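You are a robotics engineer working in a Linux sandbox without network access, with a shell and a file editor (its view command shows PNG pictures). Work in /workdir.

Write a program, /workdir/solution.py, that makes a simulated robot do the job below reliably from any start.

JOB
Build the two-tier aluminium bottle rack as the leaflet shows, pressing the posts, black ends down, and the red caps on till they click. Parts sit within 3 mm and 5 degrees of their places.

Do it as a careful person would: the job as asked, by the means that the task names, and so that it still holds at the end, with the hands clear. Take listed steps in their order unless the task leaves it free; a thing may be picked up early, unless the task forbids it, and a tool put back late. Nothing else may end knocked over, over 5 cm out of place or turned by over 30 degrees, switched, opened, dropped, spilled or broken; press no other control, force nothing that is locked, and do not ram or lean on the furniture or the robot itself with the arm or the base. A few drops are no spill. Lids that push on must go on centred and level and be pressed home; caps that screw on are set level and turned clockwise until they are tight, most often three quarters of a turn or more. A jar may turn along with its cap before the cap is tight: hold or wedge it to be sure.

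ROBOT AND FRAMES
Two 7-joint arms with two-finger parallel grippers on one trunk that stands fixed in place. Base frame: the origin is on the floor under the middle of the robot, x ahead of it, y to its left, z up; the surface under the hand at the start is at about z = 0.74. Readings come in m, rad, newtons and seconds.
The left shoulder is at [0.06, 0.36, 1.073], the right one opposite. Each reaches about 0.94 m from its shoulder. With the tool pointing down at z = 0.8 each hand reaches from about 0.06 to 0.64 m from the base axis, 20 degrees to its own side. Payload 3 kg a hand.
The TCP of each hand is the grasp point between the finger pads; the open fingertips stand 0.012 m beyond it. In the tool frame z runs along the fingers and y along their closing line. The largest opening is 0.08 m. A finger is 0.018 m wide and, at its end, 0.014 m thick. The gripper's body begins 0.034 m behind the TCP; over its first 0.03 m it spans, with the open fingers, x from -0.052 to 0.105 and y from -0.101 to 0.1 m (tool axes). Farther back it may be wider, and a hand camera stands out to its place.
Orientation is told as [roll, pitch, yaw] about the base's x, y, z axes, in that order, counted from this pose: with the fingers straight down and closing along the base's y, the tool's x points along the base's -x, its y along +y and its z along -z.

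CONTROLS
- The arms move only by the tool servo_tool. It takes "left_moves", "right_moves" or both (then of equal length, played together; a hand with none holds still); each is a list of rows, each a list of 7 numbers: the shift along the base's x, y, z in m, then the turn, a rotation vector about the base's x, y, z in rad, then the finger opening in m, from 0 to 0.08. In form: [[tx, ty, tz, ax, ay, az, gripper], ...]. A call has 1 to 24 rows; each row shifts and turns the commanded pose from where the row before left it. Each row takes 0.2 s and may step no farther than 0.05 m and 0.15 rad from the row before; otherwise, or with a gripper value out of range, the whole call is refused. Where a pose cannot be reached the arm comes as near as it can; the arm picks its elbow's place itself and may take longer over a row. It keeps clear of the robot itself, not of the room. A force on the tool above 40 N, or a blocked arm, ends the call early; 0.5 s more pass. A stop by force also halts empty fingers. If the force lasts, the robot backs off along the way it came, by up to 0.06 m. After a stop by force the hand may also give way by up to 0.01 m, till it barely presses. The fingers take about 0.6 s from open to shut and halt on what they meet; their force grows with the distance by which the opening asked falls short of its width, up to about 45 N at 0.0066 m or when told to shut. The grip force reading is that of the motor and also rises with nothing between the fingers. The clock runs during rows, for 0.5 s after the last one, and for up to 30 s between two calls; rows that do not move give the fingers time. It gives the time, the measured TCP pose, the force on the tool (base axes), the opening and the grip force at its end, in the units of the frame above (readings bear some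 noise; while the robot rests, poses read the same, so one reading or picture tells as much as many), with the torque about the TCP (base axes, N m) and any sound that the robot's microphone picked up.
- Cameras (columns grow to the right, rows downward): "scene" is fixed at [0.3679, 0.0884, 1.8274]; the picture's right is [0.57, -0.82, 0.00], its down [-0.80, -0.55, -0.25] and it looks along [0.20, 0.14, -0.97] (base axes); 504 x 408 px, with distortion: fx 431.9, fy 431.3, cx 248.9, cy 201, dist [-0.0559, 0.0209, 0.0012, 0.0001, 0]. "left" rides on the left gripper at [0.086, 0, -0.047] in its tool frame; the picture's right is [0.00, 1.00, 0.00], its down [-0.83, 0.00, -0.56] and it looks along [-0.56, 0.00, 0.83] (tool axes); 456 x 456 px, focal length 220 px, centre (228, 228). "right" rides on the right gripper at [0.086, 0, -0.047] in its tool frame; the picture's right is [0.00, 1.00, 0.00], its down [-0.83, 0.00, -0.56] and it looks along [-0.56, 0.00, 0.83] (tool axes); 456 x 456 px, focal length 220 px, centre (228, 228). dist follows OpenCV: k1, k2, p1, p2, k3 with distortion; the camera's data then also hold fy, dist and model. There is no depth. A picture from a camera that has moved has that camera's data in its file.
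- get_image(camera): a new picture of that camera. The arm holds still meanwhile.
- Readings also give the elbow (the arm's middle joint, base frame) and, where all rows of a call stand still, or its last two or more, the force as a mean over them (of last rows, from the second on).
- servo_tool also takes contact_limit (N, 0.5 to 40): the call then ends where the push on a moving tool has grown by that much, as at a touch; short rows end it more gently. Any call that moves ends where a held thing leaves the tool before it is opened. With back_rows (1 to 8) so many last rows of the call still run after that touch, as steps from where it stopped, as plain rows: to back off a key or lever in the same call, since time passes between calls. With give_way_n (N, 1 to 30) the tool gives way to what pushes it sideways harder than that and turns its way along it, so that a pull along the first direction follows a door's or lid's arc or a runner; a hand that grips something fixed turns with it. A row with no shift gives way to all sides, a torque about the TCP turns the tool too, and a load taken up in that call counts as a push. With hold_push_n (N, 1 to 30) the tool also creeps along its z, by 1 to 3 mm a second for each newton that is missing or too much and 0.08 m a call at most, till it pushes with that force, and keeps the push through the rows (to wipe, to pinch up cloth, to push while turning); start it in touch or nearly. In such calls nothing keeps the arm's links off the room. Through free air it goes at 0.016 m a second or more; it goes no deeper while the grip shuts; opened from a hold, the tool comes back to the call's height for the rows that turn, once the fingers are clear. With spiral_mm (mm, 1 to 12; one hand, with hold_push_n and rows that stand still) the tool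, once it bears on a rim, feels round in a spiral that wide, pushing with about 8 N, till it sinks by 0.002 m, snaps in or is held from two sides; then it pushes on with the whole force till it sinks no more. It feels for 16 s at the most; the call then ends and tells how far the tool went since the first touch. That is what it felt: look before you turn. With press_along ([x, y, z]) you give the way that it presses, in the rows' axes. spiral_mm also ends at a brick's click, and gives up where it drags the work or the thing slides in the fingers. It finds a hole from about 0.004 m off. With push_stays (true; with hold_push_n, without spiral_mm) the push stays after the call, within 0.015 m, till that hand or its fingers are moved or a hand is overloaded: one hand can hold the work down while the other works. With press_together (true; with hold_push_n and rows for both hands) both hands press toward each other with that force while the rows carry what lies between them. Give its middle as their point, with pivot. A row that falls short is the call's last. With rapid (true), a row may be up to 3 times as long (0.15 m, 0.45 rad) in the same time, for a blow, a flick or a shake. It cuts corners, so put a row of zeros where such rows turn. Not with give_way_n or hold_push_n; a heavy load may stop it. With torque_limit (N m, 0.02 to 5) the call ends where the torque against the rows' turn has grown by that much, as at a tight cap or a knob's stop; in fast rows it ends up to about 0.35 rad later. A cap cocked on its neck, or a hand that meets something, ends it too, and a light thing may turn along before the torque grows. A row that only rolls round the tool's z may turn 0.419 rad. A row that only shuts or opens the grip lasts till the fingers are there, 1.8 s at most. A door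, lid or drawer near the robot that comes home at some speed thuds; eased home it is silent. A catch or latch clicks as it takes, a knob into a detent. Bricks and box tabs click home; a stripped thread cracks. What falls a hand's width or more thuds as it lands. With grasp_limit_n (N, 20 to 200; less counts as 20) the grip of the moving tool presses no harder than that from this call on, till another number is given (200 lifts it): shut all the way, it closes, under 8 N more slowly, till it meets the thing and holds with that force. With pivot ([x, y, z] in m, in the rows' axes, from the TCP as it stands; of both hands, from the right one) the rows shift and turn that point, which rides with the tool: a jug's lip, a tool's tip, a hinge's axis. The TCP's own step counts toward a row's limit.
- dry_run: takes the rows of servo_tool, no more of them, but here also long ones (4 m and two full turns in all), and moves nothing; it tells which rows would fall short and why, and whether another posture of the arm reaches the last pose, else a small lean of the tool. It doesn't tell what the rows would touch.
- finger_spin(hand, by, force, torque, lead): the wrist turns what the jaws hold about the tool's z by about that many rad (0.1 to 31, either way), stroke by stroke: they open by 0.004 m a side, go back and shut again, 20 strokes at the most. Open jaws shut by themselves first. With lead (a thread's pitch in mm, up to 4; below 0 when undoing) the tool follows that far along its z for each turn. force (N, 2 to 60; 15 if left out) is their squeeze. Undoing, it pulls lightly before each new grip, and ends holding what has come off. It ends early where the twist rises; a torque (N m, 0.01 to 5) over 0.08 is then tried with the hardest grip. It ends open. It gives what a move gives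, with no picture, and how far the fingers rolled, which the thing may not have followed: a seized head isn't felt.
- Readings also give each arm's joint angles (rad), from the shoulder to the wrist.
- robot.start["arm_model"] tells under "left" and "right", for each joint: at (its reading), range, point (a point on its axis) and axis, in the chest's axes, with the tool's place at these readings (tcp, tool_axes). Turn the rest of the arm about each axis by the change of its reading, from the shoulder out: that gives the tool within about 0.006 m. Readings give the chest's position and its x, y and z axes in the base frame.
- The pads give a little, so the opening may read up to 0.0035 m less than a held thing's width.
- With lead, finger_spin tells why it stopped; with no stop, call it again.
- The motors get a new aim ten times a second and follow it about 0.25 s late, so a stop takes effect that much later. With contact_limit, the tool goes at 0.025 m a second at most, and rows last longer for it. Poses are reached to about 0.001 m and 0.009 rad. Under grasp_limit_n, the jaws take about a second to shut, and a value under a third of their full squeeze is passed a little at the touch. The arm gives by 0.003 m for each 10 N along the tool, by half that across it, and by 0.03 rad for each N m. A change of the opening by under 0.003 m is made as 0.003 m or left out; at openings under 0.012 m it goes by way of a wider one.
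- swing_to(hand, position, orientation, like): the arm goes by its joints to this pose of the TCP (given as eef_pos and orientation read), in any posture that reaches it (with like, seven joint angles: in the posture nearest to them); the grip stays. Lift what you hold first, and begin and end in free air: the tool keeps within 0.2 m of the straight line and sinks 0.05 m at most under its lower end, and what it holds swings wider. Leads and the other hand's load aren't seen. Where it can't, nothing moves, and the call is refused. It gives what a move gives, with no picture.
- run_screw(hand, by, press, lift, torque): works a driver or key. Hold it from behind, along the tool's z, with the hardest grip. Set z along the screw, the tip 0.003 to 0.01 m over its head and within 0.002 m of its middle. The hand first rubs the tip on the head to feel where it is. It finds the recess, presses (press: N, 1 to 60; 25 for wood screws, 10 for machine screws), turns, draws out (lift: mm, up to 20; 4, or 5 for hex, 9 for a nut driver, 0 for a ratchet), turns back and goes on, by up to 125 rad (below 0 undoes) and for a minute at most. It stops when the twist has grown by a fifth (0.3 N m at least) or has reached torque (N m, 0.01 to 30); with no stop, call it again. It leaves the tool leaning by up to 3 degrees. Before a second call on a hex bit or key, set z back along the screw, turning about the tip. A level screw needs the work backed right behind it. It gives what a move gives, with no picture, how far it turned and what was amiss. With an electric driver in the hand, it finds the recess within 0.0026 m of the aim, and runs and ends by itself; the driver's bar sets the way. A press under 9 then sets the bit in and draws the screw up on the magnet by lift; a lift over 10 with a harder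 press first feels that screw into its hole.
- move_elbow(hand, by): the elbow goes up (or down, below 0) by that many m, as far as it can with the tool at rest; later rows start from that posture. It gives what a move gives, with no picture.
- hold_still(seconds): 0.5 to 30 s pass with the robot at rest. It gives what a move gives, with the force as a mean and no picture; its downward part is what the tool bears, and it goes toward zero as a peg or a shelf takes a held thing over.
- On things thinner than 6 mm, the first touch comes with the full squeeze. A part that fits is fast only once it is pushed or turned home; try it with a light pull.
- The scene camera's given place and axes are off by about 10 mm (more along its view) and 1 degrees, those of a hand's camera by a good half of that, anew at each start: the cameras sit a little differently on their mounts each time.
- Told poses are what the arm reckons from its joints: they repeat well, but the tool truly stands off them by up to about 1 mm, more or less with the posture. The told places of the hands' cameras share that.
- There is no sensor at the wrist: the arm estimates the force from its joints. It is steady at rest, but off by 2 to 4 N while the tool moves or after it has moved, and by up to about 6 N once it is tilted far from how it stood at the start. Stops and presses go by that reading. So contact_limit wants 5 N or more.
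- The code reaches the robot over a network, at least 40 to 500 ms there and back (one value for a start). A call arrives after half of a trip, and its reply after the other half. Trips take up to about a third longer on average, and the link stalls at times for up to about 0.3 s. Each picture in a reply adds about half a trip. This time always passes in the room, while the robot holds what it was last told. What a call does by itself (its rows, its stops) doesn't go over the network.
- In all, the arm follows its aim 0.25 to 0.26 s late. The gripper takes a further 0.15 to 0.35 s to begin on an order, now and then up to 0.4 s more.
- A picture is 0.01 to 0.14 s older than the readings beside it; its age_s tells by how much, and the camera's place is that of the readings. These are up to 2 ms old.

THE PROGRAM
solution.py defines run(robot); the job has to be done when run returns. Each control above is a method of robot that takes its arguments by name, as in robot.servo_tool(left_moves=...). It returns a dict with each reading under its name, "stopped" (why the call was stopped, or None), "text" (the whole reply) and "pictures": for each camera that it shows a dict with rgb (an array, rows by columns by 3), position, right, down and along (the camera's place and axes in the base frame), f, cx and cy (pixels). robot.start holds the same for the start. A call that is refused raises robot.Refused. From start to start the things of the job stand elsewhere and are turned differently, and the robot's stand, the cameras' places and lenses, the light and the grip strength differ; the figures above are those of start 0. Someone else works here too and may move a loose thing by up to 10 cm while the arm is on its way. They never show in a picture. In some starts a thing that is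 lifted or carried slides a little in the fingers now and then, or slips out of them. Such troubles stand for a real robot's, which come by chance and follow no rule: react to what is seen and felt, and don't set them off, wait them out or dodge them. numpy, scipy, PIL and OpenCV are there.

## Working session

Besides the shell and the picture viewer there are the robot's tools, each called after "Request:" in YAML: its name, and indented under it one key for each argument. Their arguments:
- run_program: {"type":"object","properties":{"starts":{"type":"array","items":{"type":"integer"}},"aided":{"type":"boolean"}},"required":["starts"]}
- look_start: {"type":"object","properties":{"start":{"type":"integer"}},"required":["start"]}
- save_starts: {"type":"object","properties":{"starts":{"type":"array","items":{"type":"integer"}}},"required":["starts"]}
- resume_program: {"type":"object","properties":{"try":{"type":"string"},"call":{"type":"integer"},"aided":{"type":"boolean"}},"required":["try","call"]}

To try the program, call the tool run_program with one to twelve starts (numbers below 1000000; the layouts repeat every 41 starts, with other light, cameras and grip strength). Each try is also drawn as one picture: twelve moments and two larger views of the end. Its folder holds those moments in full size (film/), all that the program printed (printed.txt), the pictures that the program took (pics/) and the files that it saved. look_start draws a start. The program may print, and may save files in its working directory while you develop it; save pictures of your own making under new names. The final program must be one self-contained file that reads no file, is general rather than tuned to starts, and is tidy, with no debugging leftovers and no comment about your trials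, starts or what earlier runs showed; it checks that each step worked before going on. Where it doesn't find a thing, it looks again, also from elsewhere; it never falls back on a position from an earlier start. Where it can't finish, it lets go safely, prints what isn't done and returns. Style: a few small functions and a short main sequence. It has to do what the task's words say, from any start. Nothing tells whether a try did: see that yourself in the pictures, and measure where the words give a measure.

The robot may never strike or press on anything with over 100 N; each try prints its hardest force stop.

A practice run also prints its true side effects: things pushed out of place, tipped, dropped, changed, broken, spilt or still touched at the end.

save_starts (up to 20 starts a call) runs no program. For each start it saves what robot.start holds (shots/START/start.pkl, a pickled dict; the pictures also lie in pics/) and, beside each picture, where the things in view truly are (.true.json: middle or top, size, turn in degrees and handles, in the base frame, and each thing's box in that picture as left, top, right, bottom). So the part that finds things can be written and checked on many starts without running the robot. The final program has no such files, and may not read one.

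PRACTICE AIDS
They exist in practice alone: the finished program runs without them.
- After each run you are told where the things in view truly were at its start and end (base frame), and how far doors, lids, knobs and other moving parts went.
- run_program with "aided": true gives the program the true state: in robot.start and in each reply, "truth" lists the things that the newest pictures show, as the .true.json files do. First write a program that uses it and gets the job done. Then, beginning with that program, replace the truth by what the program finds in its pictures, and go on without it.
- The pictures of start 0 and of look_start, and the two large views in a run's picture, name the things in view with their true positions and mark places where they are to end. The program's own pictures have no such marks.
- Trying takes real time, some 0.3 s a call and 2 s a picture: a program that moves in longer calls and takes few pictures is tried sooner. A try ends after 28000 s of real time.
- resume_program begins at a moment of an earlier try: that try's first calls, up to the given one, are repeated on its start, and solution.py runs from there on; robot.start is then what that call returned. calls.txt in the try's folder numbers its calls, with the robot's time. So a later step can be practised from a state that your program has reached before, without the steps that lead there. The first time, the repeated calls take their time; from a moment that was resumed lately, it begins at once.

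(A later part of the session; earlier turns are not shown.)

View /workdir/final_views_031.png

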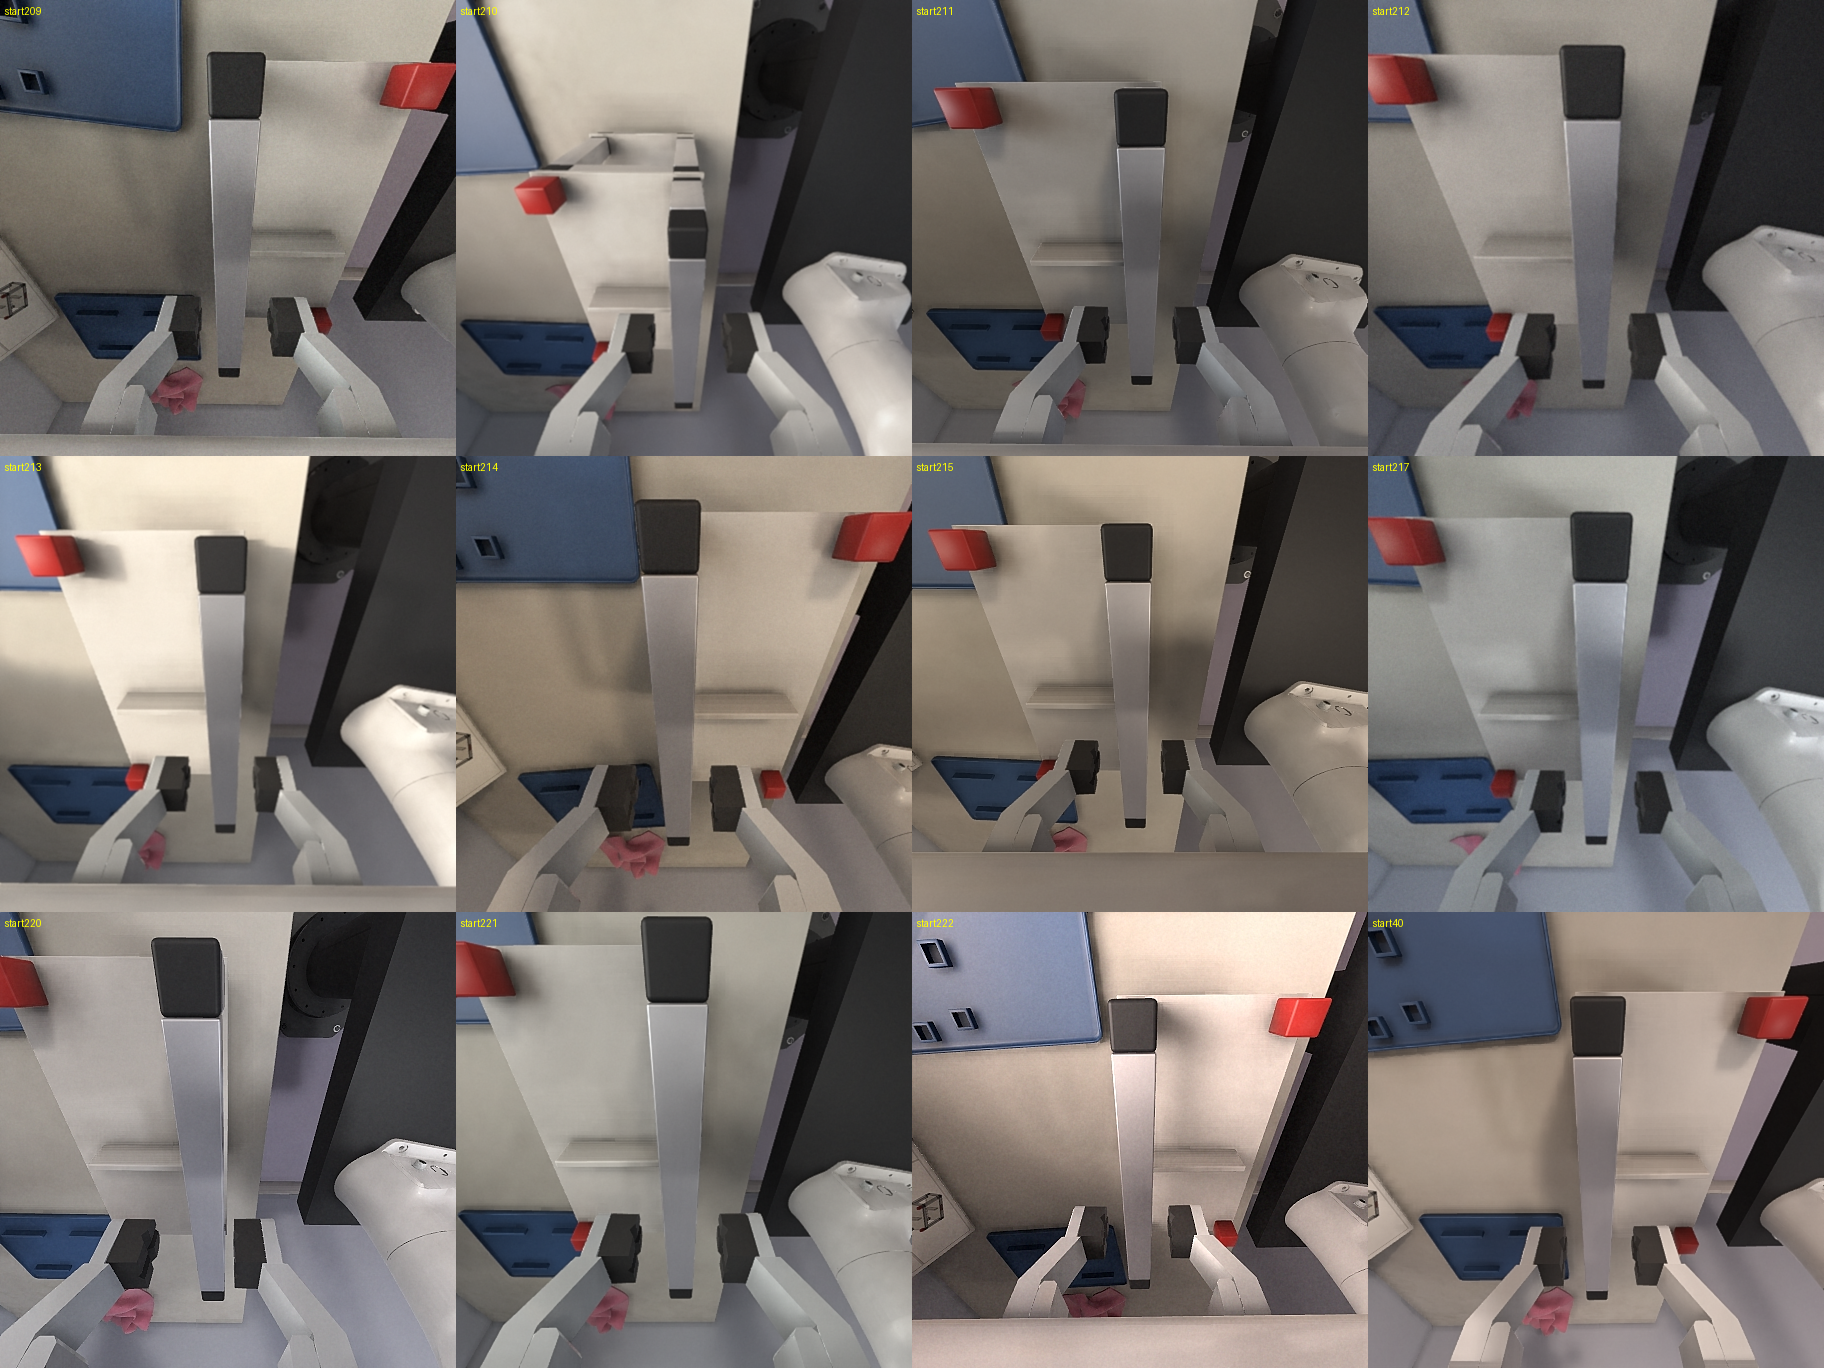

